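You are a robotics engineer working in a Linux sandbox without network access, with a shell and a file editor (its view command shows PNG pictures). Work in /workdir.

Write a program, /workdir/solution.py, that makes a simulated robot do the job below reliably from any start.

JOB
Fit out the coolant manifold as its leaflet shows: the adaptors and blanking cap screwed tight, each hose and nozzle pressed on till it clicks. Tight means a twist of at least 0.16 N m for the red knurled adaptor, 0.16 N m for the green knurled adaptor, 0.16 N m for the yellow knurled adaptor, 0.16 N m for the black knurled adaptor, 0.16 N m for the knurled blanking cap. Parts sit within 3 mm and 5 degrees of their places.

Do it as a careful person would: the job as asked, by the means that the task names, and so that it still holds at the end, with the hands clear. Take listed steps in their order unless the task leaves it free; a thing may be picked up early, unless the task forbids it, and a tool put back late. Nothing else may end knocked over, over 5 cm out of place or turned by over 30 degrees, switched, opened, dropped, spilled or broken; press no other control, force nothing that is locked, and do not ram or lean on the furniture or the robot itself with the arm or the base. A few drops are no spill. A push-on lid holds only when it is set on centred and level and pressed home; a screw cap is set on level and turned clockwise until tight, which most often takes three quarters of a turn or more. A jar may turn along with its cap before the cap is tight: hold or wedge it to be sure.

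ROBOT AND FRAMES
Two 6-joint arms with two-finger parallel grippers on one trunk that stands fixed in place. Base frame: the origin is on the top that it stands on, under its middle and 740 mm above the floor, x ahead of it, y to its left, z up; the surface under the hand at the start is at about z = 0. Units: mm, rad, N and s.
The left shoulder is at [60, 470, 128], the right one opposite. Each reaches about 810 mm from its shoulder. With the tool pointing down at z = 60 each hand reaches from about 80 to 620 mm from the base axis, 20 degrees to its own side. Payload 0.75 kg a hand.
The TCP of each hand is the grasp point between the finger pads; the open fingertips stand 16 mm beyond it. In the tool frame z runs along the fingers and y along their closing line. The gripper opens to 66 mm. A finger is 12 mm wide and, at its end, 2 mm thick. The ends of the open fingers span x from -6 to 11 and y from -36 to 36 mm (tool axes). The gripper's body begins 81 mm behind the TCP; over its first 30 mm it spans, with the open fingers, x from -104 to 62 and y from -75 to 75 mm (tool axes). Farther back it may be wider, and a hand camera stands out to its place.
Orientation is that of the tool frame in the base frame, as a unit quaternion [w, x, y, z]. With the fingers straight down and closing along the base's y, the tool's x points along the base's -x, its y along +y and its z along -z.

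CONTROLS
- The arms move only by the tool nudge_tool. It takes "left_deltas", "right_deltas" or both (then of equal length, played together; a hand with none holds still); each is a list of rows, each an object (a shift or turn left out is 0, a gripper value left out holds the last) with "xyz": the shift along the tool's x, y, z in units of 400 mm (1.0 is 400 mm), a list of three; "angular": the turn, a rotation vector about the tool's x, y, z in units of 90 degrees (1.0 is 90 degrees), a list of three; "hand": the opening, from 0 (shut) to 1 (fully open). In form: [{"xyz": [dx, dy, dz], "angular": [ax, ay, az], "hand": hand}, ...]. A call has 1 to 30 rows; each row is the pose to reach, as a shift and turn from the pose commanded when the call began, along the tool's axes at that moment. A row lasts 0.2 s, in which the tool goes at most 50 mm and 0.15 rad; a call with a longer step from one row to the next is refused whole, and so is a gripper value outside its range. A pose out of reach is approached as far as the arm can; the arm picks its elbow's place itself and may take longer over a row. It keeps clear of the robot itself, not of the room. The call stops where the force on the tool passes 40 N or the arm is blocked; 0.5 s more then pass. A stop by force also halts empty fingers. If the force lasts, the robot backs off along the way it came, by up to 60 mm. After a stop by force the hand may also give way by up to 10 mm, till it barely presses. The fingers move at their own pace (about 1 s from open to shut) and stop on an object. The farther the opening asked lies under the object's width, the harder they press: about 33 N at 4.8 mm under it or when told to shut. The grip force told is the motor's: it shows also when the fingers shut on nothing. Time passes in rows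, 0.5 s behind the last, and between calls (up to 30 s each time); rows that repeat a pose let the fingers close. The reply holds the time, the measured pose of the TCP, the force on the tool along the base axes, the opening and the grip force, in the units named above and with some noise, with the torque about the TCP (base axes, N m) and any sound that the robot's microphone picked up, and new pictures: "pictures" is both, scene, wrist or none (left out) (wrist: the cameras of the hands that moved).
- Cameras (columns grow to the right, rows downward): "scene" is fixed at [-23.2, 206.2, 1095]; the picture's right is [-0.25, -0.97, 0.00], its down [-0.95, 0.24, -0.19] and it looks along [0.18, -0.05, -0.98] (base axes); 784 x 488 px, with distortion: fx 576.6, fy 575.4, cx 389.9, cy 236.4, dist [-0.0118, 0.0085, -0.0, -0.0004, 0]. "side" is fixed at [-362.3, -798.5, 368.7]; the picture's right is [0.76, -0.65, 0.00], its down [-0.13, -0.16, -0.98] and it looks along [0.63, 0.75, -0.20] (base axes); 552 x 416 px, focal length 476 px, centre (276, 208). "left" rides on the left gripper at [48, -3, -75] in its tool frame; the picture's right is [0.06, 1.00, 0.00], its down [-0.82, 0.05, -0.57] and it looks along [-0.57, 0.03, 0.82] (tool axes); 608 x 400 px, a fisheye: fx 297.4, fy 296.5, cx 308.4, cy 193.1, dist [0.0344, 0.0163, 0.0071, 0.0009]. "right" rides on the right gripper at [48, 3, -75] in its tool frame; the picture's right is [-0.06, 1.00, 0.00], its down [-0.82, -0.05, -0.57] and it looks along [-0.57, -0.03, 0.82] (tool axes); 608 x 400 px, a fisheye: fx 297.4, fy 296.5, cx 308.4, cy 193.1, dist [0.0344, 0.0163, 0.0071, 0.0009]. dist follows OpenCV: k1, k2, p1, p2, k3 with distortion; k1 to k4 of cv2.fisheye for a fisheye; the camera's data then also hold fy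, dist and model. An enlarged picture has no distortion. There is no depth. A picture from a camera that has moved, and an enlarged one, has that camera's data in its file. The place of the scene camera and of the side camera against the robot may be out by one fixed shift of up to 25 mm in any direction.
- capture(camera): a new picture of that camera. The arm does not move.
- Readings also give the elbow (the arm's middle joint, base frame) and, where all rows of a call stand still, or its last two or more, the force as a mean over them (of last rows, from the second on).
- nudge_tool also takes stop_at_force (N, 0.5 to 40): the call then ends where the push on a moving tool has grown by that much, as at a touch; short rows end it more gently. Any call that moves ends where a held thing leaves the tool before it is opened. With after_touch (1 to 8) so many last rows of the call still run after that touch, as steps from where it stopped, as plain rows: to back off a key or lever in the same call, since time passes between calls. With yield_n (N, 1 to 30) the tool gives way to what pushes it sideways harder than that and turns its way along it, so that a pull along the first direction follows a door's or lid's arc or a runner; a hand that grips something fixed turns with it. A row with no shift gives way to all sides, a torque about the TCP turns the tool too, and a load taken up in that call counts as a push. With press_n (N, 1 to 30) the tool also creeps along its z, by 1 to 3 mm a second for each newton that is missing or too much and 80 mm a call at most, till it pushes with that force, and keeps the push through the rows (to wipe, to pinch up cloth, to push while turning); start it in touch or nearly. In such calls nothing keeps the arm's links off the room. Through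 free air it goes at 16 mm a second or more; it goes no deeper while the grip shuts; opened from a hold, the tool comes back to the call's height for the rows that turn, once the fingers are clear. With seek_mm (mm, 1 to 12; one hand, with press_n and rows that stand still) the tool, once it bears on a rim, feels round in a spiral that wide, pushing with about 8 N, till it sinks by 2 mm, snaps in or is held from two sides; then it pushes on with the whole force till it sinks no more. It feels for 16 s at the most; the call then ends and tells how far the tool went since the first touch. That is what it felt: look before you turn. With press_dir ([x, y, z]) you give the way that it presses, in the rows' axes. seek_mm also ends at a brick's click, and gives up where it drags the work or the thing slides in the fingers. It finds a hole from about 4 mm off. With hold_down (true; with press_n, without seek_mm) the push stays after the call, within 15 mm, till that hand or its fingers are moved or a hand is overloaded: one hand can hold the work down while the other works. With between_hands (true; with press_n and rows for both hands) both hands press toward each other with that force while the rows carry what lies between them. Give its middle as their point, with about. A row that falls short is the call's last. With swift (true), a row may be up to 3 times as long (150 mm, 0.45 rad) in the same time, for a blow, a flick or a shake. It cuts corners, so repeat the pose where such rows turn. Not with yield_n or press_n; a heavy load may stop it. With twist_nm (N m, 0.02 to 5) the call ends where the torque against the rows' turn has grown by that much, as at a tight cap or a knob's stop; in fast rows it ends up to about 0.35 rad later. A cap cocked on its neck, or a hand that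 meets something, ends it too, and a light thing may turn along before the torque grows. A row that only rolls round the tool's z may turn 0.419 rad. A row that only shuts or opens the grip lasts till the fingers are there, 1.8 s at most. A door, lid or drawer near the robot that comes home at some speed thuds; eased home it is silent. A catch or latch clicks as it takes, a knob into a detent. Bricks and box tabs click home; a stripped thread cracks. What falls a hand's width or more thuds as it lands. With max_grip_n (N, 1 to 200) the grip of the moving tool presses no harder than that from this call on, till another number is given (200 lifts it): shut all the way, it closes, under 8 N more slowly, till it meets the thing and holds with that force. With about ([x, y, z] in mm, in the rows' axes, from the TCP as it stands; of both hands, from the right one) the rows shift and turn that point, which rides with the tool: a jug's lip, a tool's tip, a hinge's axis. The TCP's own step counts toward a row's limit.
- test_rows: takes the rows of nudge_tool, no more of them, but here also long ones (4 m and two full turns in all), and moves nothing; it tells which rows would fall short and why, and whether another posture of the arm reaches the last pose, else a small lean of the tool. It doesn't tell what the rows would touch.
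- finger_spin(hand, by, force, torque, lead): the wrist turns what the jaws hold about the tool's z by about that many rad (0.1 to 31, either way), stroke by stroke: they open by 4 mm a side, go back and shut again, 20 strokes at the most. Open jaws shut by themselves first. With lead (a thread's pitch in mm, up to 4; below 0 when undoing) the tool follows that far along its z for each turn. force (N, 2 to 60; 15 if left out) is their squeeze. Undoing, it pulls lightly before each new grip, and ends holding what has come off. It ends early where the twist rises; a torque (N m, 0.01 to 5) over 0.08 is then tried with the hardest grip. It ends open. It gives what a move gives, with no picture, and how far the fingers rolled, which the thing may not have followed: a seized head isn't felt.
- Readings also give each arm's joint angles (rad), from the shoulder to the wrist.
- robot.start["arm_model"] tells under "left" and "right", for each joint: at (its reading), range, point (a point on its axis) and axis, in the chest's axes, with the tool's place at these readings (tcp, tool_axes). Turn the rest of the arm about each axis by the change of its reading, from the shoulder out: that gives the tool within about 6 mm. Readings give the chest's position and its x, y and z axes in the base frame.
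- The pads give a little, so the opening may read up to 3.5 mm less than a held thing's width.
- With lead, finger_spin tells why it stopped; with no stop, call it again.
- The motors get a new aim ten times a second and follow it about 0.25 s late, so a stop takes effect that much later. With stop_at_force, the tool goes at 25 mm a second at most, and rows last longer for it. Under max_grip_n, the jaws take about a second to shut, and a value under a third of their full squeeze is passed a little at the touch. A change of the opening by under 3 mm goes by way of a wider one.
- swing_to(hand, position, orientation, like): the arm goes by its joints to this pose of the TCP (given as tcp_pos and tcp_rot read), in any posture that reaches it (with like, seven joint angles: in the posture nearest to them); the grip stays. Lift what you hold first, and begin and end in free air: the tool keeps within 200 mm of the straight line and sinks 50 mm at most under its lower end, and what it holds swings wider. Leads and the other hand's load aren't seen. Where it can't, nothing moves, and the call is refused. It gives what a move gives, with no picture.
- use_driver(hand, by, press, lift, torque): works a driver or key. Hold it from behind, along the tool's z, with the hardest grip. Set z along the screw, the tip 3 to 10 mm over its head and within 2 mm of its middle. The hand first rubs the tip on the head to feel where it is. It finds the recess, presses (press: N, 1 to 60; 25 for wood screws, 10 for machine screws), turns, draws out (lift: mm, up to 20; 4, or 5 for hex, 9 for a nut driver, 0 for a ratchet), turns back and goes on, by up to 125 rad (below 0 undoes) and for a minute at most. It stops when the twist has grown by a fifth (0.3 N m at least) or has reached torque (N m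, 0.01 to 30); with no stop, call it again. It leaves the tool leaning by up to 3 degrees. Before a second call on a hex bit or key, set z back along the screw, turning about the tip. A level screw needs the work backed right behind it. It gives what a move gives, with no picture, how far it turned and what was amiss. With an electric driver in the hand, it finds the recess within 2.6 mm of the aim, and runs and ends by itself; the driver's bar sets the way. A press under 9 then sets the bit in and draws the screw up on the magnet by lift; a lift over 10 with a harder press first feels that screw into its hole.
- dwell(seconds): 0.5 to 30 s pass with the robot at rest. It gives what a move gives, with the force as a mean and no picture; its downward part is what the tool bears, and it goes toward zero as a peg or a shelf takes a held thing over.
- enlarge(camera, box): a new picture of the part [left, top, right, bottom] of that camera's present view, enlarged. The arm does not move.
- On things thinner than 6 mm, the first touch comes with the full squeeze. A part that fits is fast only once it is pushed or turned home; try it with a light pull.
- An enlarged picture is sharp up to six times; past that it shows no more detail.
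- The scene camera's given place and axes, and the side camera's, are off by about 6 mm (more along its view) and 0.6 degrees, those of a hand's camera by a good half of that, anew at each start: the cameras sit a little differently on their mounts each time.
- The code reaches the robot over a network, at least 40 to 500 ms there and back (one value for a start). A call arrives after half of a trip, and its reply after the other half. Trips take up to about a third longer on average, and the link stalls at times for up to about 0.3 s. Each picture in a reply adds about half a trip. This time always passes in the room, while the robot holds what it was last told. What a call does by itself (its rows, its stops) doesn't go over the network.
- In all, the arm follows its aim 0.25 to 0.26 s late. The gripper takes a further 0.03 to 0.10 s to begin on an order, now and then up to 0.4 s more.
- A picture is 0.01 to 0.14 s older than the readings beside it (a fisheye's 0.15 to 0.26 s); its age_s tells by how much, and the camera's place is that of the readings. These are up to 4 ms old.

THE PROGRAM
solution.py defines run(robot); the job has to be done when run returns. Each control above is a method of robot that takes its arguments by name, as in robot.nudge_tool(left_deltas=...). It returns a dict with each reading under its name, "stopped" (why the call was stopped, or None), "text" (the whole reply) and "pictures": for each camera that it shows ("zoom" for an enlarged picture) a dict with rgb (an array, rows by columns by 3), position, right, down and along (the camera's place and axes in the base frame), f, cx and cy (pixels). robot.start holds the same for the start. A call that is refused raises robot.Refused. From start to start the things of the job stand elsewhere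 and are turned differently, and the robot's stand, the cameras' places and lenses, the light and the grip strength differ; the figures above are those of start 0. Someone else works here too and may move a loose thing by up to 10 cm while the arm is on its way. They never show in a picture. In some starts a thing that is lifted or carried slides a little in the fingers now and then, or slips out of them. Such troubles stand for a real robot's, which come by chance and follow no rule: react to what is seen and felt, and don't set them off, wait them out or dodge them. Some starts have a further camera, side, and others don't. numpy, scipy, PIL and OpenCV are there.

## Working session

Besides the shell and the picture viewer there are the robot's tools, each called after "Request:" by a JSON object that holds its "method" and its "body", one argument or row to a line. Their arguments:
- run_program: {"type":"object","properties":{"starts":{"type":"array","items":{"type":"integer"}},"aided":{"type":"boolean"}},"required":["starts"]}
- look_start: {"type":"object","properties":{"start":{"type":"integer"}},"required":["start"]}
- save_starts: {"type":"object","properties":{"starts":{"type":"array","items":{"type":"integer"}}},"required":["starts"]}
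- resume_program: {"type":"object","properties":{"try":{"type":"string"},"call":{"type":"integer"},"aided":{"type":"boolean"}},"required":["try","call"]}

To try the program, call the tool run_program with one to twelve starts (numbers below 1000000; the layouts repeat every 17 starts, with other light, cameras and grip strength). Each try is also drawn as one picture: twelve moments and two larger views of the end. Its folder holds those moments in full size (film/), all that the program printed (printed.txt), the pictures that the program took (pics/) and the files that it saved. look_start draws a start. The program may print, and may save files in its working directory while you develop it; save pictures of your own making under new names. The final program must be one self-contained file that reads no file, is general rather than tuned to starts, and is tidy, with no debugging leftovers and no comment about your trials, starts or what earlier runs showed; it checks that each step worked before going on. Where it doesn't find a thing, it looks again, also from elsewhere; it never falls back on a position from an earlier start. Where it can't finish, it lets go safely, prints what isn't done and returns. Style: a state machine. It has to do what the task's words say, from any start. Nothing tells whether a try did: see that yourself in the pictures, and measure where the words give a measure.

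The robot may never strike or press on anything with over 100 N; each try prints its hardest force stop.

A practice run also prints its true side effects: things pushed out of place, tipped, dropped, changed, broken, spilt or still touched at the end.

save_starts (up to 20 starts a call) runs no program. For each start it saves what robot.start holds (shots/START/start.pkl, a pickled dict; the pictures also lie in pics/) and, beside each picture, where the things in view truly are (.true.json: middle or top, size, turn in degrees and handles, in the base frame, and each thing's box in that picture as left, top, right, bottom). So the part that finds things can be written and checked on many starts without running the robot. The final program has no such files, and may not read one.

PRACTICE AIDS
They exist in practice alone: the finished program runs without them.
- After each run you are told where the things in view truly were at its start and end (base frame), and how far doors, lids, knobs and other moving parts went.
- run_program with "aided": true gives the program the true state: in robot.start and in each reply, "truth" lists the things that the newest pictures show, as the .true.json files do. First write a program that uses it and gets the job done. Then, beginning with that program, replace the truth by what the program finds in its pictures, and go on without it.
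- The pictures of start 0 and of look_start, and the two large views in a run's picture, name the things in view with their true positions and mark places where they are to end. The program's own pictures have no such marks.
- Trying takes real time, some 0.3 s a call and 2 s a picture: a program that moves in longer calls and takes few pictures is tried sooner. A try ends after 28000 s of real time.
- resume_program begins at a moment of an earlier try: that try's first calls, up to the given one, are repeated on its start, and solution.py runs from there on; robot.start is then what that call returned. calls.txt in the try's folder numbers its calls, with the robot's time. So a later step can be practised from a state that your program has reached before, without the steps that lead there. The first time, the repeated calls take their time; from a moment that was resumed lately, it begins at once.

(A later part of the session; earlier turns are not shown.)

Request:
{"method": "run_program", "body": {
  "starts": [58,59,60,61,62,63,64,65,66,67]
}}

```text
start 58: the program ran to its end; ended at 1182 s after 876 calls; force stops 0; side effects: none; picture: runs/034_start58/film.png
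truly, at the start (base frame, mm): red knurled adaptor middle [428.0, -50.0, 16.0], turned -91.0 degrees; longest hose middle [425.0, -196.0, 60.0], turned -93.0 degrees; cone nozzle middle [409.0, 17.0, 18.0], turned 8.0 degrees; green knurled adaptor middle [239.0, 324.0, 16.0], turned 122.0 degrees; medium hose middle [434.0, 87.0, 30.0], turned -74.0 degrees; needle nozzle middle [424.0, -98.0, 25.0], turned 14.0 degrees; yellow knurled adaptor middle [296.0, 172.0, 16.0], turned -85.0 degrees; short hose middle [117.0, -248.0, 22.0], turned -117.0 degrees; flare nozzle middle [452.0, -298.0, 18.0], turned -134.0 degrees; black knurled adaptor middle [401.0, 299.0, 28.0], turned 45.0 degrees; long hose middle [367.0, -101.0, 39.0], turned -54.0 degrees; stub nozzle middle [122.0, -60.0, 12.0], turned 36.0 degrees; knurled blanking cap middle [377.0, 359.0, 9.0], turned 31.0 degrees; wheel arbor middle [405.0, -385.0, 104.0], turned -90.0 degrees; knurled nut middle [405.0, -465.0, 20.0], turned -90.0 degrees; brass bush middle [325.0, -465.0, 26.0], turned -90.0 degrees
truly, at the end (base frame, mm): red knurled adaptor middle [285.0, 128.0, 58.0], turned 92.0 degrees; longest hose middle [285.0, 128.0, 113.0], turned -47.0 degrees; cone nozzle middle [285.0, 128.0, 171.0], turned 5.0 degrees; green knurled adaptor middle [285.0, 74.0, 58.0], turned 143.0 degrees; medium hose middle [285.0, 74.0, 95.0], turned -83.0 degrees; needle nozzle middle [285.0, 74.0, 143.0], turned 32.0 degrees; yellow knurled adaptor middle [285.0, -34.0, 58.0], turned 116.0 degrees; short hose middle [285.0, -34.0, 87.0], turned -132.0 degrees; flare nozzle middle [285.0, -34.0, 118.0], turned 178.0 degrees; black knurled adaptor middle [285.0, -88.0, 58.0], turned 76.0 degrees; long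 hose middle [285.0, -88.0, 104.0], turned -47.0 degrees; stub nozzle middle [285.0, -88.0, 147.0], turned 15.0 degrees; knurled blanking cap middle [285.0, 20.0, 51.0], turned -3.0 degrees; wheel arbor middle [405.0, -385.0, 104.0], turned -90.0 degrees; brass bush middle [325.0, -465.0, 26.0], turned -90.0 degrees; blue spacer middle [240.0, -465.0, 20.0], turned -90.0 degrees

start 59: the program ran to its end; ended at 1451 s after 866 calls; force stops 0; side effects: none; picture: runs/034_start59/film.png
truly, at the start (base frame, mm): red knurled adaptor middle [460.0, 287.0, 28.0], turned -162.0 degrees; longest hose middle [336.0, -186.0, 60.0], turned -83.0 degrees; cone nozzle middle [244.0, -106.0, 18.0], turned -117.0 degrees; green knurled adaptor middle [240.0, 66.0, 16.0], turned -35.0 degrees; medium hose middle [181.0, -307.0, 30.0], turned 31.0 degrees; needle nozzle middle [373.0, -23.0, 25.0], turned -102.0 degrees; yellow knurled adaptor middle [162.0, 45.0, 16.0], turned -35.0 degrees; short hose middle [492.0, -33.0, 22.0], turned -139.0 degrees; flare nozzle middle [451.0, 118.0, 18.0], turned -173.0 degrees; black knurled adaptor middle [234.0, 369.0, 16.0], turned 68.0 degrees; long hose middle [374.0, -131.0, 39.0], turned 2.0 degrees; stub nozzle middle [480.0, -291.0, 12.0], turned 162.0 degrees; knurled blanking cap middle [379.0, 142.0, 12.0], turned 43.0 degrees; wheel arbor middle [455.0, -385.0, 104.0], turned -90.0 degrees; brass bush middle [375.0, -465.0, 26.0], turned -90.0 degrees; knurled nut middle [455.0, -465.0, 20.0], turned -90.0 degrees
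truly, at the end (base frame, mm): red knurled adaptor middle [335.0, 128.0, 58.0], turned 167.0 degrees; longest hose middle [335.0, 128.0, 113.0], turned -173.0 degrees; cone nozzle middle [335.0, 128.0, 171.0], turned 45.0 degrees; green knurled adaptor middle [335.0, 74.0, 58.0], turned -23.0 degrees; medium hose middle [335.0, 74.0, 95.0], turned -167.0 degrees; needle nozzle middle [335.0, 74.0, 143.0], turned 147.0 degrees; yellow knurled adaptor middle [335.0, -34.0, 58.0], turned -57.0 degrees; short hose middle [335.0, -34.0, 87.0], turned -120.0 degrees; flare nozzle middle [335.0, -34.0, 118.0], turned -79.0 degrees; black knurled adaptor middle [335.0, -88.0, 58.0], turned 122.0 degrees; long hose middle [335.0, -88.0, 104.0], turned -36.0 degrees; stub nozzle middle [335.0, -88.0, 147.0], turned -173.0 degrees; knurled blanking cap middle [335.0, 20.0, 51.0], turned -71.0 degrees; blue spacer middle [290.0, -465.0, 20.0], turned -90.0 degrees; red spacer middle [290.0, -385.0, 21.0], turned -90.0 degrees; brass bush middle [375.0, -465.0, 26.0], turned -90.0 degrees

start 60: the program ran to its end; ended at 2593 s after 1669 calls; force stops 0; side effects: none; picture: runs/034_start60/film.png
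truly, at the start (base frame, mm): red knurled adaptor middle [334.0, 281.0, 28.0], turned 96.0 degrees; longest hose middle [369.0, -143.0, 60.0], turned -90.0 degrees; cone nozzle middle [247.0, -164.0, 30.0], turned -32.0 degrees; green knurled adaptor middle [442.0, 194.0, 16.0], turned 5.0 degrees; medium hose middle [431.0, -187.0, 10.0], turned 92.0 degrees; needle nozzle middle [370.0, 84.0, 25.0], turned -39.0 degrees; yellow knurled adaptor middle [129.0, 239.0, 16.0], turned 63.0 degrees; short hose middle [292.0, -261.0, 22.0], turned -141.0 degrees; flare nozzle middle [143.0, -156.0, 18.0], turned 153.0 degrees; black knurled adaptor middle [348.0, 4.0, 16.0], turned -67.0 degrees; long hose middle [231.0, -70.0, 39.0], turned -118.0 degrees; stub nozzle middle [98.0, -214.0, 11.0], turned 69.0 degrees; knurled blanking cap middle [226.0, 51.0, 9.0], turned -108.0 degrees; hose board middle [279.0, -173.0, 10.0], turned -90.0 degrees; fittings board middle [325.0, 315.0, 9.0], turned -95.0 degrees; coolant header leaflet middle [576.0, 34.0, 133.0], turned -90.0 degrees
truly, at the end (base frame, mm): red knurled adaptor middle [285.0, 178.0, 58.0], turned 88.0 degrees; longest hose middle [285.0, 178.0, 113.0], turned -93.0 degrees; cone nozzle middle [285.0, 178.0, 171.0], turned 149.0 degrees; green knurled adaptor middle [285.0, 124.0, 58.0], turned 0.0 degrees; medium hose middle [285.0, 124.0, 95.0], turned 39.0 degrees; needle nozzle middle [285.0, 124.0, 143.0], turned -74.0 degrees; yellow knurled adaptor middle [285.0, 16.0, 58.0], turned 76.0 degrees; short hose middle [285.0, 16.0, 87.0], turned -151.0 degrees; flare nozzle middle [285.0, 16.0, 118.0], turned 100.0 degrees; black knurled adaptor middle [285.0, -38.0, 58.0], turned 174.0 degrees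; long hose middle [285.0, -38.0, 104.0], turned -116.0 degrees; stub nozzle middle [285.0, -38.0, 147.0], turned -118.0 degrees; knurled blanking cap middle [285.0, 70.0, 51.0], turned 62.0 degrees; brass bush middle [325.0, -415.0, 26.0], turned -90.0 degrees; blue spacer middle [240.0, -415.0, 20.0], turned -90.0 degrees; wheel arbor middle [405.0, -335.0, 104.0], turned -90.0 degrees
carry, blanking cap: stopped in row 8 (left hand): the held thing left the tool; the commanded pose is now the measured one
screw, blanking cap: it doesn't get tight
screw, blanking cap: the fingers didn't close on it
grasp, medium hose: it can't be made out in the fingers
recover, medium hose: stopped in row 1 (left hand): the held thing left the tool; the commanded pose is now the measured one

start 61: the program ran to its end; ended at 1653 s after 996 calls; force stops 0; side effects: none; picture: runs/034_start61/film.png
truly, at the start (base frame, mm): red knurled adaptor middle [514.0, 276.0, 16.0], turned 116.0 degrees; longest hose middle [440.0, -175.0, 60.0], turned -90.0 degrees; cone nozzle middle [530.0, -233.0, 9.0], turned 101.0 degrees; green knurled adaptor middle [184.0, 251.0, 16.0], turned 90.0 degrees; medium hose middle [423.0, 68.0, 30.0], turned -148.0 degrees; needle nozzle middle [442.0, -46.0, 25.0], turned 53.0 degrees; yellow knurled adaptor middle [216.0, 245.0, 13.0], turned 91.0 degrees; short hose middle [191.0, 70.0, 22.0], turned 111.0 degrees; flare nozzle middle [458.0, -300.0, 18.0], turned 99.0 degrees; black knurled adaptor middle [459.0, 166.0, 16.0], turned 88.0 degrees; long hose middle [287.0, -296.0, 39.0], turned 62.0 degrees; stub nozzle middle [210.0, -224.0, 12.0], turned -34.0 degrees; knurled blanking cap middle [192.0, -7.0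, 9.0], turned 110.0 degrees; brass bush middle [375.0, -465.0, 26.0], turned -90.0 degrees; knurled nut middle [455.0, -465.0, 20.0], turned -90.0 degrees; wheel arbor middle [455.0, -385.0, 104.0], turned -90.0 degrees
truly, at the end (base frame, mm): red knurled adaptor middle [335.0, 128.0, 58.0], turned 59.0 degrees; longest hose middle [335.0, 128.0, 113.0], turned -162.0 degrees; cone nozzle middle [335.0, 128.0, 171.0], turned -44.0 degrees; green knurled adaptor middle [335.0, 74.0, 58.0], turned 69.0 degrees; medium hose middle [335.0, 74.0, 95.0], turned -166.0 degrees; needle nozzle middle [335.0, 74.0, 143.0], turned -179.0 degrees; yellow knurled adaptor middle [335.0, -34.0, 58.0], turned -96.0 degrees; short hose middle [335.0, -34.0, 87.0], turned 97.0 degrees; flare nozzle middle [335.0, -34.0, 118.0], turned -168.0 degrees; black knurled adaptor middle [335.0, -88.0, 58.0], turned -134.0 degrees; long hose middle [335.0, -88.0, 104.0], turned 74.0 degrees; stub nozzle middle [335.0, -88.0, 147.0], turned 28.0 degrees; knurled blanking cap middle [335.0, 20.0, 51.0], turned 141.0 degrees; blue spacer middle [290.0, -465.0, 20.0], turned -90.0 degrees; red spacer middle [290.0, -385.0, 21.0], turned -90.0 degrees; brass bush middle [375.0, -465.0, 26.0], turned -90.0 degrees

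start 62: the program ran to its end; ended at 1402 s after 828 calls; force stops 0; side effects: none; picture: runs/034_start62/film.png
truly, at the start (base frame, mm): red knurled adaptor middle [386.0, 118.0, 16.0], turned -56.0 degrees; longest hose middle [397.0, -108.0, 60.0], turned -84.0 degrees; cone nozzle middle [370.0, -29.0, 18.0], turned -66.0 degrees; green knurled adaptor middle [123.0, 202.0, 16.0], turned 27.0 degrees; medium hose middle [173.0, -29.0, 30.0], turned -77.0 degrees; needle nozzle middle [172.0, 49.0, 25.0], turned -5.0 degrees; yellow knurled adaptor middle [131.0, 321.0, 16.0], turned 113.0 degrees; short hose middle [434.0, 110.0, 22.0], turned -77.0 degrees; flare nozzle middle [208.0, 246.0, 18.0], turned -26.0 degrees; black knurled adaptor middle [319.0, 190.0, 16.0], turned -108.0 degrees; long hose middle [430.0, 40.0, 39.0], turned 161.0 degrees; stub nozzle middle [333.0, 89.0, 12.0], turned -176.0 degrees; knurled blanking cap middle [386.0, 22.0, 9.0], turned -173.0 degrees; knurled nut middle [405.0, -365.0, 20.0], turned -90.0 degrees; wheel pack leaflet middle [579.0, -510.0, 133.0], turned -90.0 degrees; brass bush middle [325.0, -365.0, 26.0], turned -90.0 degrees
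truly, at the end (base frame, mm): red knurled adaptor middle [285.0, 228.0, 58.0], turned -58.0 degrees; longest hose middle [285.0, 228.0, 113.0], turned -73.0 degrees; cone nozzle middle [285.0, 228.0, 171.0], turned -52.0 degrees; green knurled adaptor middle [285.0, 174.0, 58.0], turned 42.0 degrees; medium hose middle [285.0, 174.0, 95.0], turned -42.0 degrees; needle nozzle middle [285.0, 174.0, 143.0], turned 19.0 degrees; yellow knurled adaptor middle [285.0, 66.0, 58.0], turned 111.0 degrees; short hose middle [285.0, 66.0, 87.0], turned -88.0 degrees; flare nozzle middle [285.0, 66.0, 118.0], turned 62.0 degrees; black knurled adaptor middle [285.0, 12.0, 58.0], turned 14.0 degrees; long hose middle [285.0, 12.0, 104.0], turned 29.0 degrees; stub nozzle middle [285.0, 12.0, 147.0], turned -25.0 degrees; knurled blanking cap middle [285.0, 120.0, 51.0], turned 90.0 degrees; brass bush middle [325.0, -365.0, 26.0], turned -90.0 degrees; blue spacer middle [240.0, -365.0, 20.0], turned -90.0 degrees; wheel arbor middle [405.0, -285.0, 104.0], turned -90.0 degrees

start 63: the program ran to its end; ended at 1489 s after 958 calls; force stops 0; side effects: none; picture: runs/034_start63/film.png
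truly, at the start (base frame, mm): red knurled adaptor middle [389.0, 143.0, 13.0], turned -163.0 degrees; longest hose middle [440.0, -175.0, 60.0], turned -90.0 degrees; cone nozzle middle [208.0, -149.0, 18.0], turned -143.0 degrees; green knurled adaptor middle [444.0, 226.0, 28.0], turned 89.0 degrees; medium hose middle [413.0, -282.0, 30.0], turned 125.0 degrees; needle nozzle middle [181.0, -51.0, 25.0], turned 46.0 degrees; yellow knurled adaptor middle [206.0, 68.0, 16.0], turned -136.0 degrees; short hose middle [203.0, -218.0, 10.0], turned -78.0 degrees; flare nozzle middle [499.0, -221.0, 18.0], turned 65.0 degrees; black knurled adaptor middle [173.0, 316.0, 16.0], turned -178.0 degrees; long hose middle [222.0, -56.0, 39.0], turned 15.0 degrees; stub nozzle middle [178.0, -206.0, 12.0], turned 131.0 degrees; knurled blanking cap middle [367.0, 345.0, 9.0], turned -99.0 degrees; wheel arbor middle [455.0, -385.0, 104.0], turned -90.0 degrees; brass bush middle [375.0, -465.0, 26.0], turned -90.0 degrees; knurled nut middle [455.0, -465.0, 20.0], turned -90.0 degrees
truly, at the end (base frame, mm): red knurled adaptor middle [335.0, 128.0, 58.0], turned 67.0 degrees; longest hose middle [335.0, 128.0, 113.0], turned -144.0 degrees; cone nozzle middle [335.0, 128.0, 171.0], turned -50.0 degrees; green knurled adaptor middle [335.0, 74.0, 58.0], turned 44.0 degrees; medium hose middle [335.0, 74.0, 95.0], turned -84.0 degrees; needle nozzle middle [335.0, 74.0, 143.0], turned 66.0 degrees; yellow knurled adaptor middle [335.0, -34.0, 58.0], turned -173.0 degrees; short hose middle [335.0, -34.0, 87.0], turned 110.0 degrees; flare nozzle middle [335.0, -34.0, 118.0], turned 145.0 degrees; black knurled adaptor middle [335.0, -88.0, 58.0], turned -42.0 degrees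; long hose middle [335.0, -88.0, 104.0], turned 57.0 degrees; stub nozzle middle [335.0, -88.0, 147.0], turned 124.0 degrees; knurled blanking cap middle [335.0, 20.0, 51.0], turned 163.0 degrees; blue spacer middle [290.0, -465.0, 20.0], turned -90.0 degrees; red spacer middle [290.0, -385.0, 21.0], turned -90.0 degrees; brass bush middle [375.0, -465.0, 26.0], turned -90.0 degrees

start 64: the program ran to its end; ended at 1754 s after 1182 calls; force stops 0; side effects: none; picture: runs/034_start64/film.png
truly, at the start (base frame, mm): red knurled adaptor middle [222.0, -34.0, 16.0], turned -57.0 degrees; longest hose middle [444.0, -208.0, 60.0], turned -98.0 degrees; cone nozzle middle [433.0, -41.0, 18.0], turned 13.0 degrees; green knurled adaptor middle [495.0, 54.0, 16.0], turned 56.0 degrees; medium hose middle [278.0, -207.0, 42.0], turned 68.0 degrees; needle nozzle middle [537.0, -219.0, 8.0], turned 131.0 degrees; yellow knurled adaptor middle [164.0, 65.0, 16.0], turned 154.0 degrees; short hose middle [474.0, -3.0, 22.0], turned -160.0 degrees; flare nozzle middle [269.0, -113.0, 18.0], turned -152.0 degrees; black knurled adaptor middle [325.0, 309.0, 20.0], turned 57.0 degrees; long hose middle [213.0, 20.0, 39.0], turned -158.0 degrees; stub nozzle middle [166.0, -175.0, 12.0], turned 102.0 degrees; knurled blanking cap middle [416.0, 2.0, 9.0], turned 59.0 degrees; fittings board middle [363.0, 229.0, 9.0], turned -96.0 degrees; hose board middle [351.0, -226.0, 10.0], turned -98.0 degrees; coolant header leaflet middle [629.0, 20.0, 133.0], turned -90.0 degrees
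truly, at the end (base frame, mm): red knurled adaptor middle [335.0, 128.0, 58.0], turned -171.0 degrees; longest hose middle [335.0, 128.0, 113.0], turned 60.0 degrees; cone nozzle middle [335.0, 128.0, 171.0], turned 160.0 degrees; green knurled adaptor middle [335.0, 74.0, 58.0], turned -100.0 degrees; medium hose middle [335.0, 74.0, 95.0], turned 76.0 degrees; needle nozzle middle [335.0, 74.0, 143.0], turned -98.0 degrees; yellow knurled adaptor middle [335.0, -34.0, 58.0], turned 112.0 degrees; short hose middle [335.0, -34.0, 87.0], turned -153.0 degrees; flare nozzle middle [335.0, -34.0, 118.0], turned -152.0 degrees; black knurled adaptor middle [335.0, -88.0, 58.0], turned -107.0 degrees; long hose middle [335.0, -88.0, 104.0], turned -175.0 degrees; stub nozzle middle [335.0, -88.0, 147.0], turned 78.0 degrees; knurled blanking cap middle [335.0, 20.0, 51.0], turned 29.0 degrees; blue spacer middle [290.0, -465.0, 20.0], turned -90.0 degrees; red spacer middle [290.0, -385.0, 21.0], turned -90.0 degrees; brass bush middle [375.0, -465.0, 26.0], turned -90.0 degrees
snap, longest hose: it didn't click on
carry, longest hose: it can't be made out in the fingers
carry, longest hose: it can't be made out in the fingers
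carry, longest hose: it can't be made out in the fingers

start 65: the program ran to its end; ended at 1510 s after 947 calls; force stops 0; side effects: none; picture: runs/034_start65/film.png
truly, at the start (base frame, mm): red knurled adaptor middle [497.0, 15.0, 16.0], turned 81.0 degrees; longest hose middle [440.0, -125.0, 60.0], turned -90.0 degrees; cone nozzle middle [489.0, -141.0, 18.0], turned -53.0 degrees; green knurled adaptor middle [438.0, 382.0, 16.0], turned -109.0 degrees; medium hose middle [244.0, -44.0, 30.0], turned -126.0 degrees; needle nozzle middle [214.0, -270.0, 25.0], turned 128.0 degrees; yellow knurled adaptor middle [369.0, 142.0, 16.0], turned -64.0 degrees; short hose middle [347.0, -236.0, 22.0], turned 40.0 degrees; flare nozzle middle [294.0, 184.0, 18.0], turned 85.0 degrees; black knurled adaptor middle [430.0, 95.0, 16.0], turned 180.0 degrees; long hose middle [502.0, -71.0, 39.0], turned -84.0 degrees; stub nozzle middle [361.0, -85.0, 12.0], turned 118.0 degrees; knurled blanking cap middle [272.0, 116.0, 9.0], turned -176.0 degrees; hose board middle [350.0, -155.0, 10.0], turned -90.0 degrees; coolant header leaflet middle [631.0, 55.0, 133.0], turned -90.0 degrees; fittings board middle [350.0, 295.0, 9.0], turned -90.0 degrees
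truly, at the end (base frame, mm): red knurled adaptor middle [335.0, 178.0, 58.0], turned -110.0 degrees; longest hose middle [335.0, 178.0, 113.0], turned -96.0 degrees; cone nozzle middle [335.0, 178.0, 171.0], turned -130.0 degrees; green knurled adaptor middle [335.0, 124.0, 58.0], turned -90.0 degrees; medium hose middle [335.0, 124.0, 95.0], turned -99.0 degrees; needle nozzle middle [335.0, 124.0, 143.0], turned -103.0 degrees; yellow knurled adaptor middle [335.0, 16.0, 58.0], turned 57.0 degrees; short hose middle [335.0, 16.0, 87.0], turned -121.0 degrees; flare nozzle middle [335.0, 16.0, 118.0], turned -50.0 degrees; black knurled adaptor middle [335.0, -38.0, 58.0], turned -109.0 degrees; long hose middle [335.0, -38.0, 104.0], turned 42.0 degrees; stub nozzle middle [335.0, -38.0, 147.0], turned -90.0 degrees; knurled blanking cap middle [335.0, 70.0, 51.0], turned 154.0 degrees; blue spacer middle [290.0, -415.0, 20.0], turned -90.0 degrees; brass bush middle [375.0, -415.0, 26.0], turned -90.0 degrees; red spacer middle [290.0, -335.0, 21.0], turned -90.0 degrees

start 66: the program ran to its end; ended at 1333 s after 869 calls; force stops 0; side effects: none; picture: runs/034_start66/film.png
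truly, at the start (base frame, mm): red knurled adaptor middle [181.0, 39.0, 16.0], turned -54.0 degrees; longest hose middle [440.0, -75.0, 60.0], turned -90.0 degrees; cone nozzle middle [256.0, 213.0, 18.0], turned -174.0 degrees; green knurled adaptor middle [461.0, 185.0, 16.0], turned 154.0 degrees; medium hose middle [162.0, -62.0, 30.0], turned -9.0 degrees; needle nozzle middle [227.0, 0.0, 25.0], turned 166.0 degrees; yellow knurled adaptor middle [162.0, 193.0, 16.0], turned -155.0 degrees; short hose middle [307.0, -159.0, 34.0], turned -121.0 degrees; flare nozzle middle [206.0, 121.0, 18.0], turned 104.0 degrees; black knurled adaptor middle [296.0, 250.0, 16.0], turned -168.0 degrees; long hose middle [255.0, -184.0, 39.0], turned 170.0 degrees; stub nozzle middle [241.0, -107.0, 24.0], turned 47.0 degrees; knurled blanking cap middle [401.0, 219.0, 9.0], turned -59.0 degrees; brass bush middle [375.0, -365.0, 26.0], turned -90.0 degrees; knurled nut middle [455.0, -365.0, 20.0], turned -90.0 degrees; wheel arbor middle [455.0, -285.0, 104.0], turned -90.0 degrees
truly, at the end (base frame, mm): red knurled adaptor middle [335.0, 228.0, 58.0], turned -37.0 degrees; longest hose middle [335.0, 228.0, 113.0], turned -72.0 degrees; cone nozzle middle [335.0, 228.0, 171.0], turned -11.0 degrees; green knurled adaptor middle [335.0, 174.0, 58.0], turned 137.0 degrees; medium hose middle [335.0, 174.0, 95.0], turned 23.0 degrees; needle nozzle middle [335.0, 174.0, 143.0], turned -169.0 degrees; yellow knurled adaptor middle [335.0, 66.0, 58.0], turned -150.0 degrees; short hose middle [335.0, 66.0, 87.0], turned -129.0 degrees; flare nozzle middle [335.0, 66.0, 118.0], turned 101.0 degrees; black knurled adaptor middle [335.0, 12.0, 58.0], turned 94.0 degrees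; long hose middle [335.0, 12.0, 104.0], turned 160.0 degrees; stub nozzle middle [335.0, 12.0, 147.0], turned -121.0 degrees; knurled blanking cap middle [335.0, 120.0, 51.0], turned 58.0 degrees; blue spacer middle [290.0, -365.0, 20.0], turned -90.0 degrees; brass bush middle [375.0, -365.0, 26.0], turned -90.0 degrees; fittings board middle [350.0, 345.0, 9.0], turned -90.0 degrees
approach, red adaptor: the red adaptor isn't where it was

start 67: the program ran to its end; ended at 1354 s after 991 calls; force stops 0; side effects: none; picture: runs/034_start67/film.png
truly, at the start (base frame, mm): red knurled adaptor middle [262.0, -75.0, 16.0], turned -81.0 degrees; longest hose middle [399.0, -177.0, 60.0], turned -82.0 degrees; cone nozzle middle [472.0, -296.0, 18.0], turned 31.0 degrees; green knurled adaptor middle [230.0, 92.0, 16.0], turned -109.0 degrees; medium hose middle [385.0, -225.0, 42.0], turned -68.0 degrees; needle nozzle middle [189.0, -61.0, 25.0], turned -19.0 degrees; yellow knurled adaptor middle [298.0, 54.0, 16.0], turned -24.0 degrees; short hose middle [183.0, 76.0, 22.0], turned -26.0 degrees; flare nozzle middle [402.0, 143.0, 18.0], turned 151.0 degrees; black knurled adaptor middle [198.0, 188.0, 16.0], turned 99.0 degrees; long hose middle [412.0, -115.0, 39.0], turned -84.0 degrees; stub nozzle middle [505.0, -104.0, 12.0], turned 8.0 degrees; knurled blanking cap middle [412.0, -43.0, 9.0], turned 50.0 degrees; fittings board middle [350.0, 245.0, 9.0], turned -90.0 degrees; hose board middle [314.0, -219.0, 10.0], turned -82.0 degrees; coolant header leaflet middle [629.0, 20.0, 133.0], turned -90.0 degrees
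truly, at the end (base frame, mm): red knurled adaptor middle [335.0, 128.0, 58.0], turned 154.0 degrees; longest hose middle [335.0, 128.0, 113.0], turned 177.0 degrees; cone nozzle middle [335.0, 128.0, 171.0], turned -157.0 degrees; green knurled adaptor middle [335.0, 74.0, 58.0], turned -144.0 degrees; medium hose middle [335.0, 74.0, 95.0], turned -53.0 degrees; needle nozzle middle [335.0, 74.0, 143.0], turned -1.0 degrees; yellow knurled adaptor middle [335.0, -34.0, 58.0], turned 29.0 degrees; short hose middle [335.0, -34.0, 87.0], turned -50.0 degrees; flare nozzle middle [335.0, -34.0, 118.0], turned -103.0 degrees; black knurled adaptor middle [335.0, -88.0, 58.0], turned -142.0 degrees; long hose middle [335.0, -88.0, 104.0], turned 37.0 degrees; stub nozzle middle [335.0, -88.0, 147.0], turned -95.0 degrees; knurled blanking cap middle [335.0, 20.0, 51.0], turned 51.0 degrees; blue spacer middle [290.0, -465.0, 20.0], turned -90.0 degrees; red spacer middle [290.0, -385.0, 21.0], turned -90.0 degrees; brass bush middle [375.0, -465.0, 26.0], turned -90.0 degrees
```

```bash
cd /workdir; ls runs/034_start60 | head; cat runs/034_start60/printed.txt | cut -c1-300; head -5 runs/034_start60/calls.txt | cut -c1-250; ls runs/034_start60/pics | wc -l; cat dev/yaws.py | head -40; cat dev/tight.py
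```

```text
calls.txt
film
film.png
pics
printed.txt
solution.py
carry, blanking cap: stopped in row 8 (left hand): the held thing left the tool; the commanded pose is now the measured one
screw, blanking cap: it doesn't get tight
screw, blanking cap: the fingers didn't close on it
grasp, medium hose: it can't be made out in the fingers
recover, medium hose: stopped in row 1 (left hand): the held thing left the tool; the commanded pose is now the measured one
1 2.0 s nudge_tool
2 6.8 s nudge_tool
3 6.9 s capture
4 7.1 s enlarge
5 7.3 s enlarge
566
# the true yaw of each screwed part while it sits on its port, look by look
import sys; sys.path.insert(0,'/workdir/dev')
import spy,glob; from sol import *
for run in sys.argv[1:]:
  rows={}; print(run)
  for f in sorted(glob.glob(run+'/look*.gz'))[:int(1e9)]:
    d=spy.load(f); job,truth=d[:2]
    for n in list(SHAPES)[:5]:
        if n in truth and 48<truth[n]['centre'][2]<64 and job.bench.parts[n].status in('seated','fitted'): rows.setdefault(n,[]).append((int(f[-7:-3]),truth[n]['centre'][2],truth[n]['yaw']))
    if any(p.level and p.status=='held' for p in job.bench.parts.values()) and len(job.bench.parts_that_are('fitted'))>5: break
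  for n,v in rows.items():
    v=[x for i,x in enumerate(v) if i==0 or x[1:]!=v[i-1][1:]]; print('  ',n,v,'past',[round(-((x[2]-v[0][2]+180)%360-180)) for x in v[1:]])
import sys,re
for run in sys.argv[1:]:
    part=None; out=[]
    for l in open(run+'/log.txt'):
        m=re.search(r'\] SCREW (\w+)',l)
        if m: part=m[1]; y0=None; cur=f'{run[-5:]} {part:8s}'
        elif part:
            m=re.search(r'yaw(-?\d+)',l)
            if m and y0 is None: y0=int(m[1])
            elif m: print(cur,'PAST',-((int(m[1])-y0+180)%360-180)); part=None
            elif 'tighten' in l: cur+=' '+re.sub(r'0\.(\d\d)',r'\1',l.split('tighten from')[1].strip()).replace('moved','').replace('True','T').replace('False','F')+';'
            elif 'TROUBLE' in l: print(cur,l[:80].strip()); part=None
            elif 'reply' in l: cur+=' STOP'
```

View /workdir/runs/034_start60/film.png

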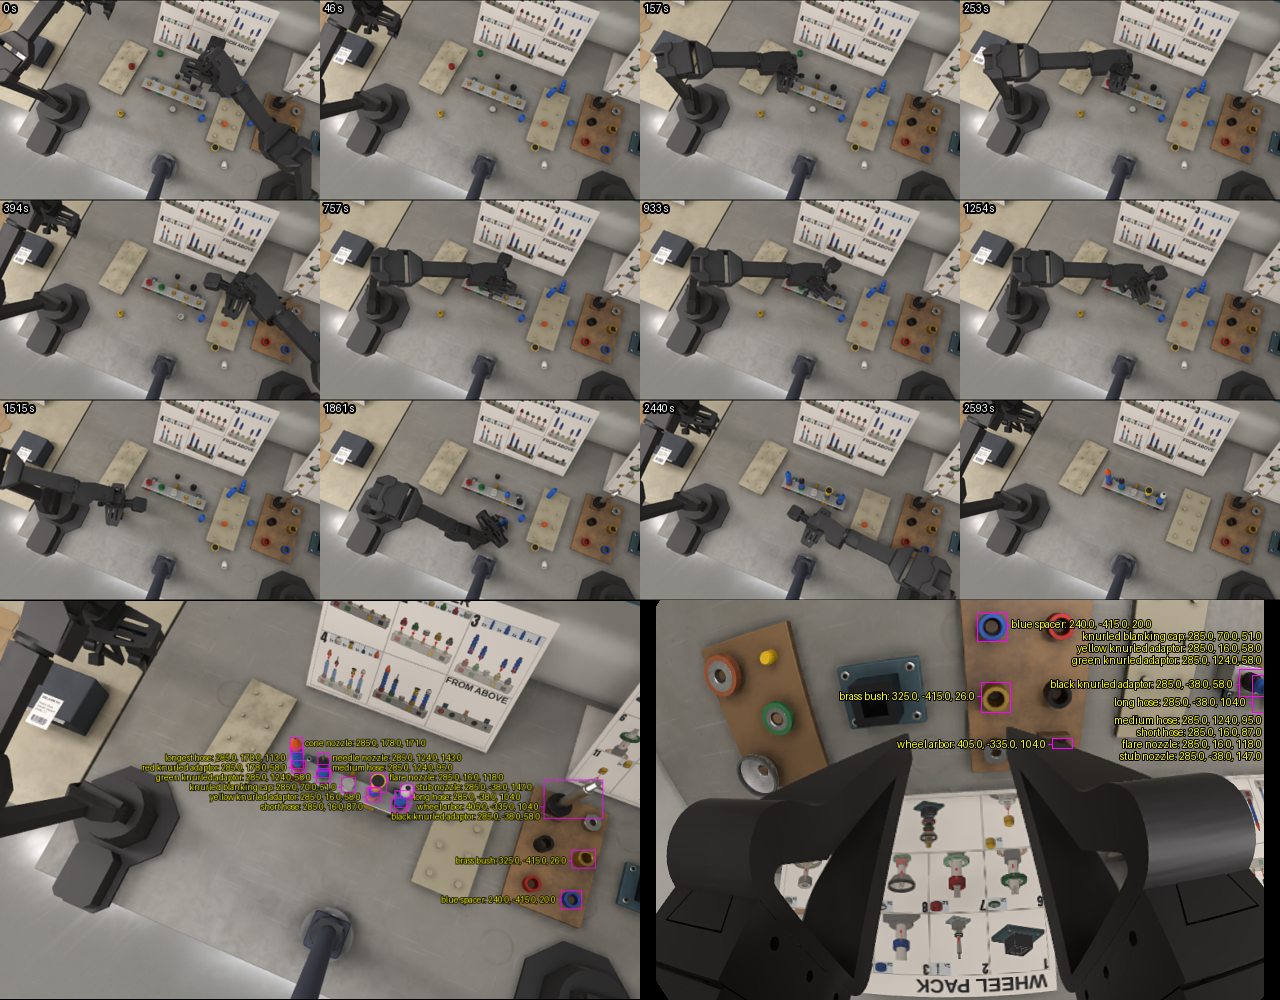

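```bash
cd /workdir/runs/034_start60; awk '$2>380 && $2<1520 && $4=="capture"{printf "%s:%s ", $1,$2}' calls.txt; echo; ls pics | grep png | sed -n 1,400p | tr '\n' ' ' | cut -c1-3000; cat /workdir/dev/mont.py
```

```text
233:387.9 235:390.2 237:394.4 239:399.5 242:408.1 244:412.4 246:417.7 252:457.6 254:459.7 266:471.1 268:473.2 271:476.0 281:484.8 294:496.3 313:512.7 329:526.4 345:540.3 368:561.8 373:571.3 632:970.3 644:977.2 646:980.0 648:983.4 650:988.4 653:997.0 655:1001.2 659:1010.4 661:1012.7 663:1017.0 665:1022.1 668:1030.8 670:1035.1 672:1040.4 674:1072.2 686:1080.4 688:1082.8 690:1086.1 692:1091.2 695:1099.9 697:1104.2 701:1113.3 703:1115.5 705:1119.6 707:1124.7 710:1133.5 712:1137.8 714:1143.1 720:1185.2 792:1294.3 804:1301.6 806:1304.4 808:1307.8 810:1312.8 813:1321.5 815:1325.8 819:1334.9 821:1337.4 823:1341.6 825:1346.5 828:1355.3 830:1359.7 832:1364.9 837:1403.9 840:1406.7 856:1421.4 858:1424.2 861:1427.3 873:1438.6 877:1446.9 913:1508.1 917:1517.3 919:1519.3 
000_left.png 000_right.png 000_scene.png 000_side.png 004_scene.png 005_zoom.png 006_zoom.png 007_zoom.png 008_zoom.png 009_zoom.png 010_zoom.png 011_zoom.png 012_zoom.png 013_zoom.png 017_left.png 019_left.png 022_left.png 025_left.png 029_left.png 032_left.png 037_right.png 040_right.png 042_right.png 045_right.png 049_right.png 052_right.png 055_right.png 061_left.png 064_left.png 074_left.png 076_left.png 080_left.png 093_left.png 099_left.png 1010_left.png 1015_left.png 1048_left.png 1053_right.png 1056_right.png 1065_right.png 1067_right.png 1070_right.png 1083_right.png 1089_right.png 1123_right.png 1127_right.png 1129_right.png 1140_right.png 1142_right.png 1145_right.png 1162_right.png 1167_right.png 1169_right.png 1177_right.png 1181_right.png 1194_right.png 1200_left.png 1203_left.png 1214_left.png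 1215_left.png 1221_scene.png 1222_zoom.png 1223_zoom.png 1224_zoom.png 1225_zoom.png 1226_zoom.png 1227_zoom.png 1228_zoom.png 1229_zoom.png 1230_zoom.png 1233_left.png 1235_left.png 1237_left.png 1239_left.png 1242_left.png 1244_left.png 1248_right.png 1250_right.png 1252_right.png 1254_right.png 1257_right.png 1259_right.png 1261_right.png 1266_right.png 1269_right.png 1279_right.png 1281_right.png 1284_right.png 1300_right.png 1304_right.png 1306_right.png 1316_right.png 1318_right.png 1321_right.png 1345_right.png 1350_right.png 1352_right.png 135_left.png 1362_right.png 1365_right.png 1367_right.png 1384_right.png 1388_right.png 1390_right.png 1405_right.png 1407_right.png 140_left.png 1410_right.png 1425_right.png 1431_left.png 1433_left.png 143_left.png 1448_left.png 1451_left.png 1454_left.png 1468_left.png 1470_left.png 1472_left.png 1488_left.png 1492_left.png 1494_left.png 1509_left.png 1515_right.png 1518_right.png 1529_right.png 152_left.png 1533_right.png 1543_right.png 154_left.png 1550_left.png 1552_left.png 1561_left.png 1563_left.png 156_left.png 1577_left.png 1583_right.png 1586_right.png 1598_right.png 1601_right.png 1613_right.png 1617_right.png 1620_right.png 1631_right.png 1633_right.png 1635_right.png 1649_right.png 1653_right.png 1655_right.png 1670_right.png 1677_left.png 1680_left.png 1690_left.png 1691_left.png 1694_left.png 1696_left.png 1713_left.png 1716_left.png 1718_left.png 171_left.png 1733_left.png 176_left.png 214_left.png 218_left.png 221_left.png 233_left.png 238_scene.png 239_zoom.png 240_zoom.png 241_zoom.png 242_zoom.png 243_zoom.png 244_zoom.png 245_zoom.png 246_zoom.png 247_zoom.png 250_left.png 252_left.png 254_left.png 256_left.png 260_left.png 262_left.png 266_right.png 268_right.png 271_right.png 273_right.png 276_right.png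 278_right.png 281_right.png 288_left.png 290_left.png 302_left.png 305_left.png 308_left.png 318_left.png 331_left.png 351_left.png 368_left.png 384_left.png 408_left.png 413_left.png 682_scene.png 683_zoom.png 684_zoom.png 685_zoom.png 686_zoom.png 687_zoom.png 688_zoom.png 689_zoom.png 690_zoom.png 691_zoom.png 694_left.png 696_left.png 698_left.png 700_left.png 703_left.p
import sys,cv2,numpy as np
def mont(fs,out,cols=3,w=None,label=True):
    ims=[cv2.imread(f) if isinstance(f,str) else f for f in fs]
    if w is None: w=max(i.shape[1] for i in ims)
    ims=[cv2.resize(i,(w,int(i.shape[0]*w/i.shape[1])),interpolation=cv2.INTER_AREA if w<i.shape[1] else cv2.INTER_CUBIC) if i.shape[1]!=w else i.copy() for i in ims]
    h=max(i.shape[0] for i in ims)
    ims=[np.pad(i,((0,h-i.shape[0]),(0,0),(0,0))) for i in ims]
    if label:
        for i,f in zip(ims,fs):
            if isinstance(f,str): cv2.putText(i,f.split('/')[-1][:-4],(4,16),0,.5,(0,0,255),1)
    while len(ims)%cols: ims.append(ims[0]*0)
    cv2.imwrite(out,np.vstack([np.hstack(ims[j:j+cols]) for j in range(0,len(ims),cols)]))
if __name__=='__main__':
    mont(sys.argv[3:],'/workdir/v/a.png',int(sys.argv[1]),int(sys.argv[2]) or None)
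```

```bash
cd /workdir/runs/034_start60; ls pics/*.png | sed 's/pics\///' | sort -n | awk -F_ '$1>280 && $1<1020' | grep -v zoom | tr '\n' ' '; cd pics; python3 /workdir/dev/mont.py 3 500 302_left.png 305_left.png 308_left.png 318_left.png 331_left.png 351_left.png 368_left.png 384_left.png 408_left.png 413_left.png
```

```text
281_right.png 288_left.png 290_left.png 302_left.png 305_left.png 308_left.png 318_left.png 331_left.png 351_left.png 368_left.png 384_left.png 408_left.png 413_left.png 682_scene.png 694_left.png 696_left.png 698_left.png 700_left.png 703_left.png 705_left.png 709_right.png 711_right.png 713_right.png 716_right.png 719_right.png 721_right.png 723_right.png 725_scene.png 737_left.png 739_left.png 741_left.png 743_left.png 746_left.png 748_left.png 752_right.png 754_right.png 756_right.png 758_right.png 762_right.png 764_right.png 766_right.png 772_left.png 846_scene.png 858_left.png 860_left.png 862_left.png 864_left.png 867_left.png 869_left.png 873_right.png 875_right.png 877_right.png 879_right.png 882_right.png 884_right.png 887_right.png 892_left.png 895_left.png 911_left.png 913_left.png 916_left.png 929_left.png 933_left.png 969_left.png 974_left.png 976_left.png 985_left.png 987_left.png 990_left.png 1010_left.png 1015_left.png 
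```

View /workdir/v/a.png

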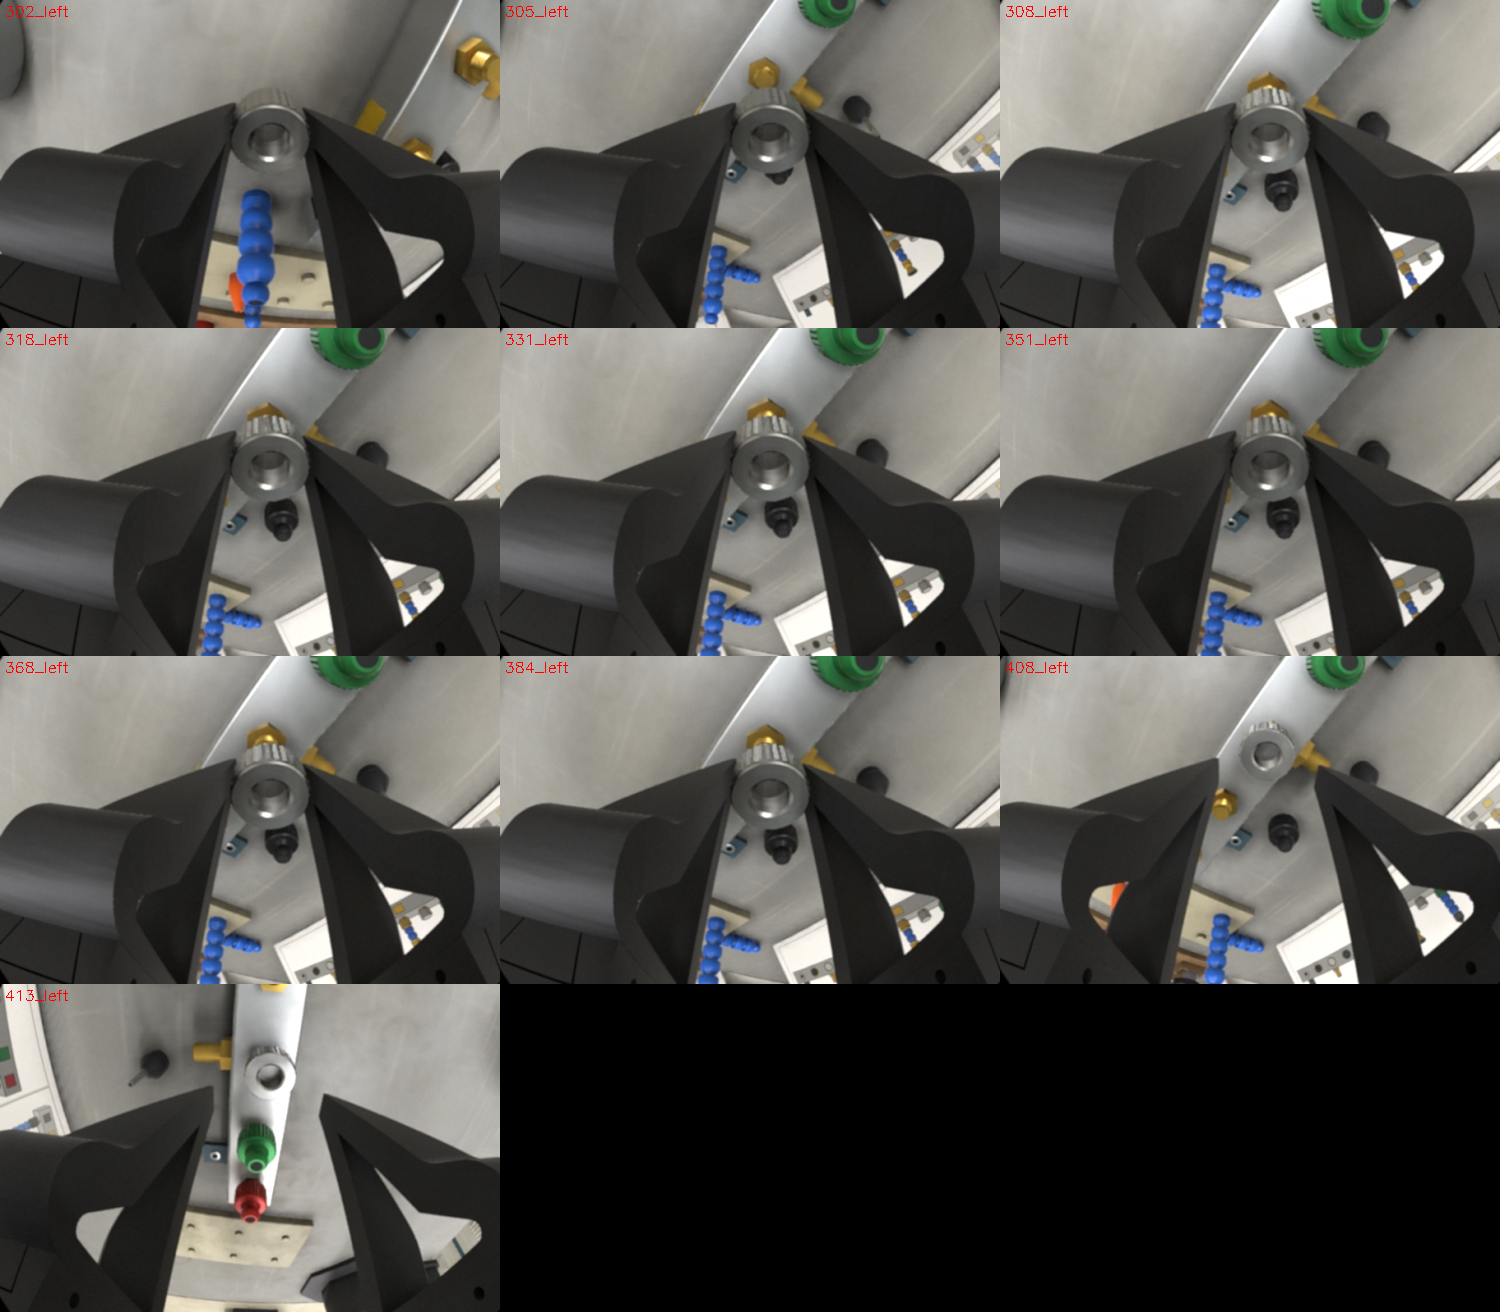

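```bash
cd /workdir/runs/034_start60/pics; python3 /workdir/dev/mont.py 3 500 218_left.png 221_left.png 233_left.png 288_left.png 290_left.png 772_left.png 892_left.png 895_left.png 911_left.png 916_left.png 929_left.png 969_left.png
```

```text
(no output)
```

View /workdir/v/a.png

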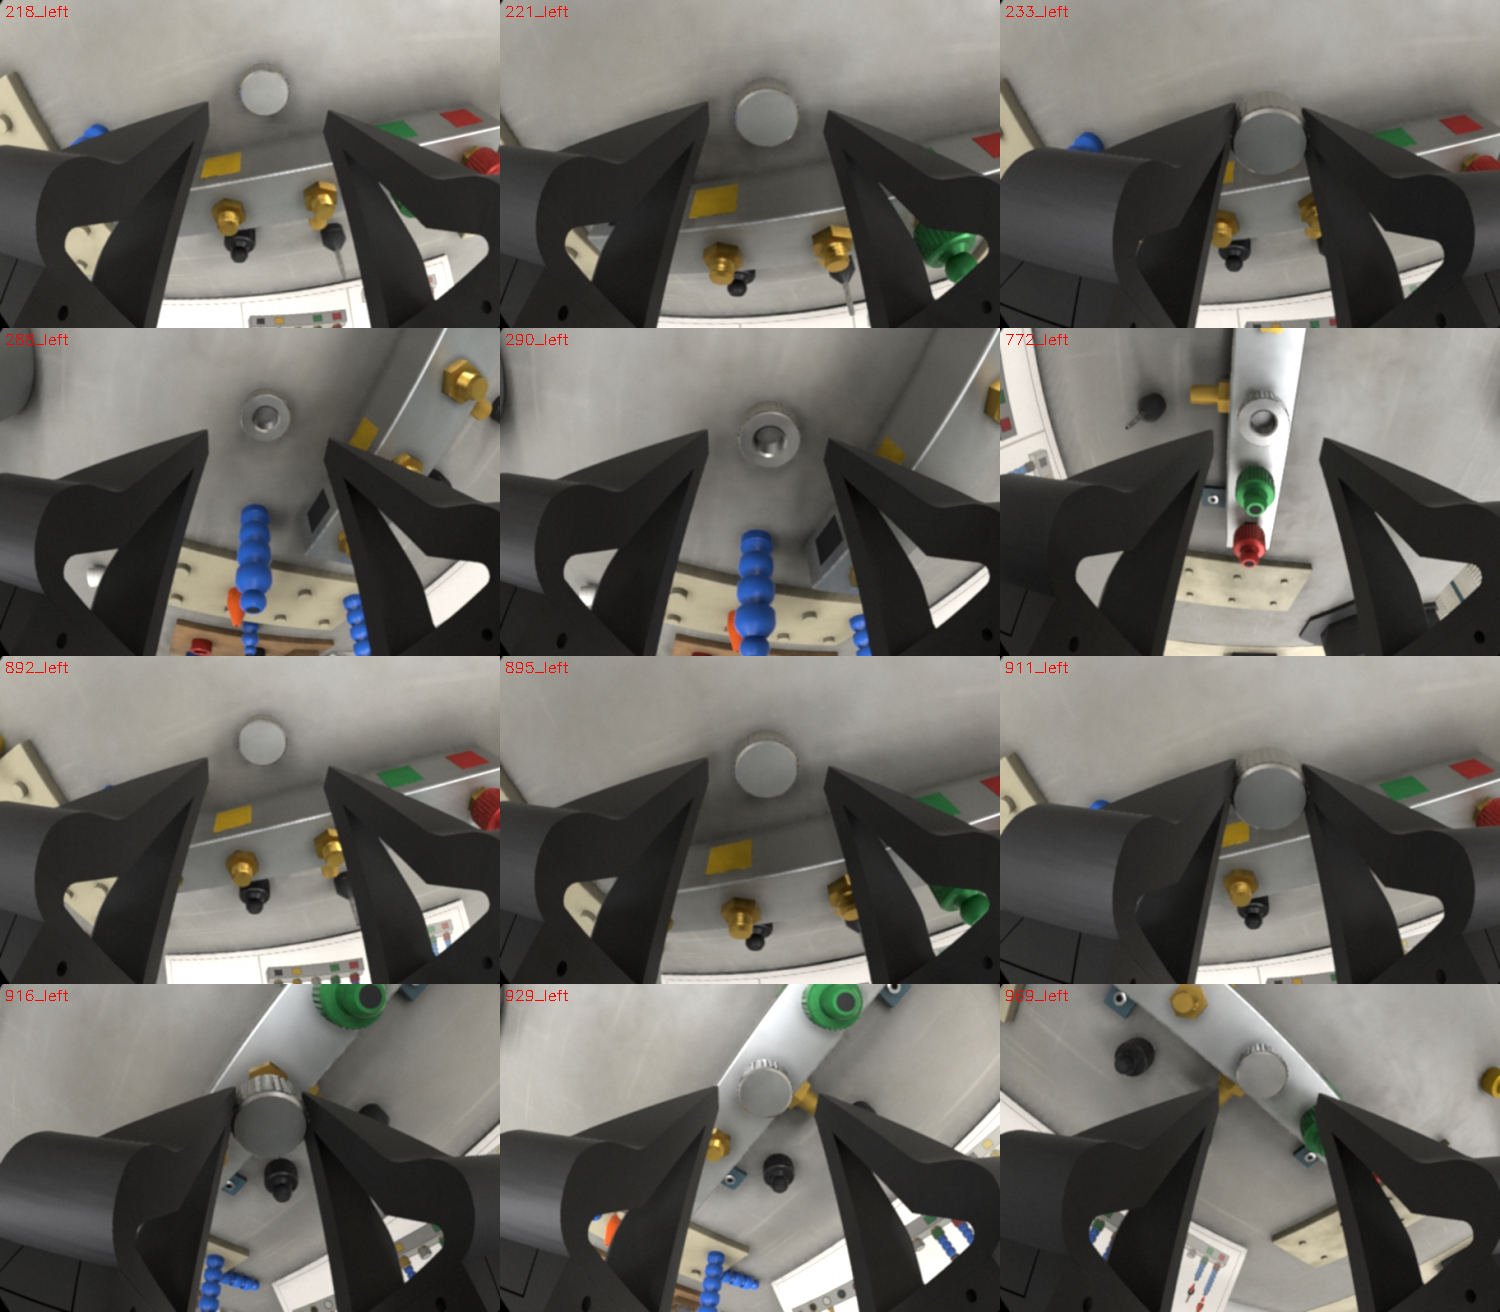

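```bash
cd /workdir/runs/034_start64; ls pics/*.png | sed 's/pics\///' | sort -n | awk -F_ '$1>560 && $1<1000' | grep -v zoom | tr '\n' ' '
```

```text
581_right.png 585_right.png 587_right.png 597_right.png 599_right.png 604_right.png 625_right.png 628_right.png 632_right.png 643_right.png 645_right.png 647_right.png 661_right.png 665_right.png 669_right.png 687_right.png 689_right.png 693_right.png 716_right.png 722_right.png 725_right.png 736_right.png 738_right.png 741_right.png 768_right.png 769_right.png 772_right.png 773_right.png 776_right.png 777_right.png 796_scene.png 803_left.png 805_left.png 807_left.png 809_left.png 812_left.png 814_left.png 818_right.png 820_right.png 822_right.png 824_right.png 828_right.png 830_right.png 832_right.png 837_left.png 840_left.png 850_left.png 852_left.png 865_left.png 869_left.png 872_left.png 883_left.png 886_left.png 888_left.png 908_left.png 913_right.png 915_right.png 930_right.png 932_right.png 935_right.png 958_right.png 964_right.png 967_right.png 979_right.png 984_right.png 987_right.png 999_right.png 
```

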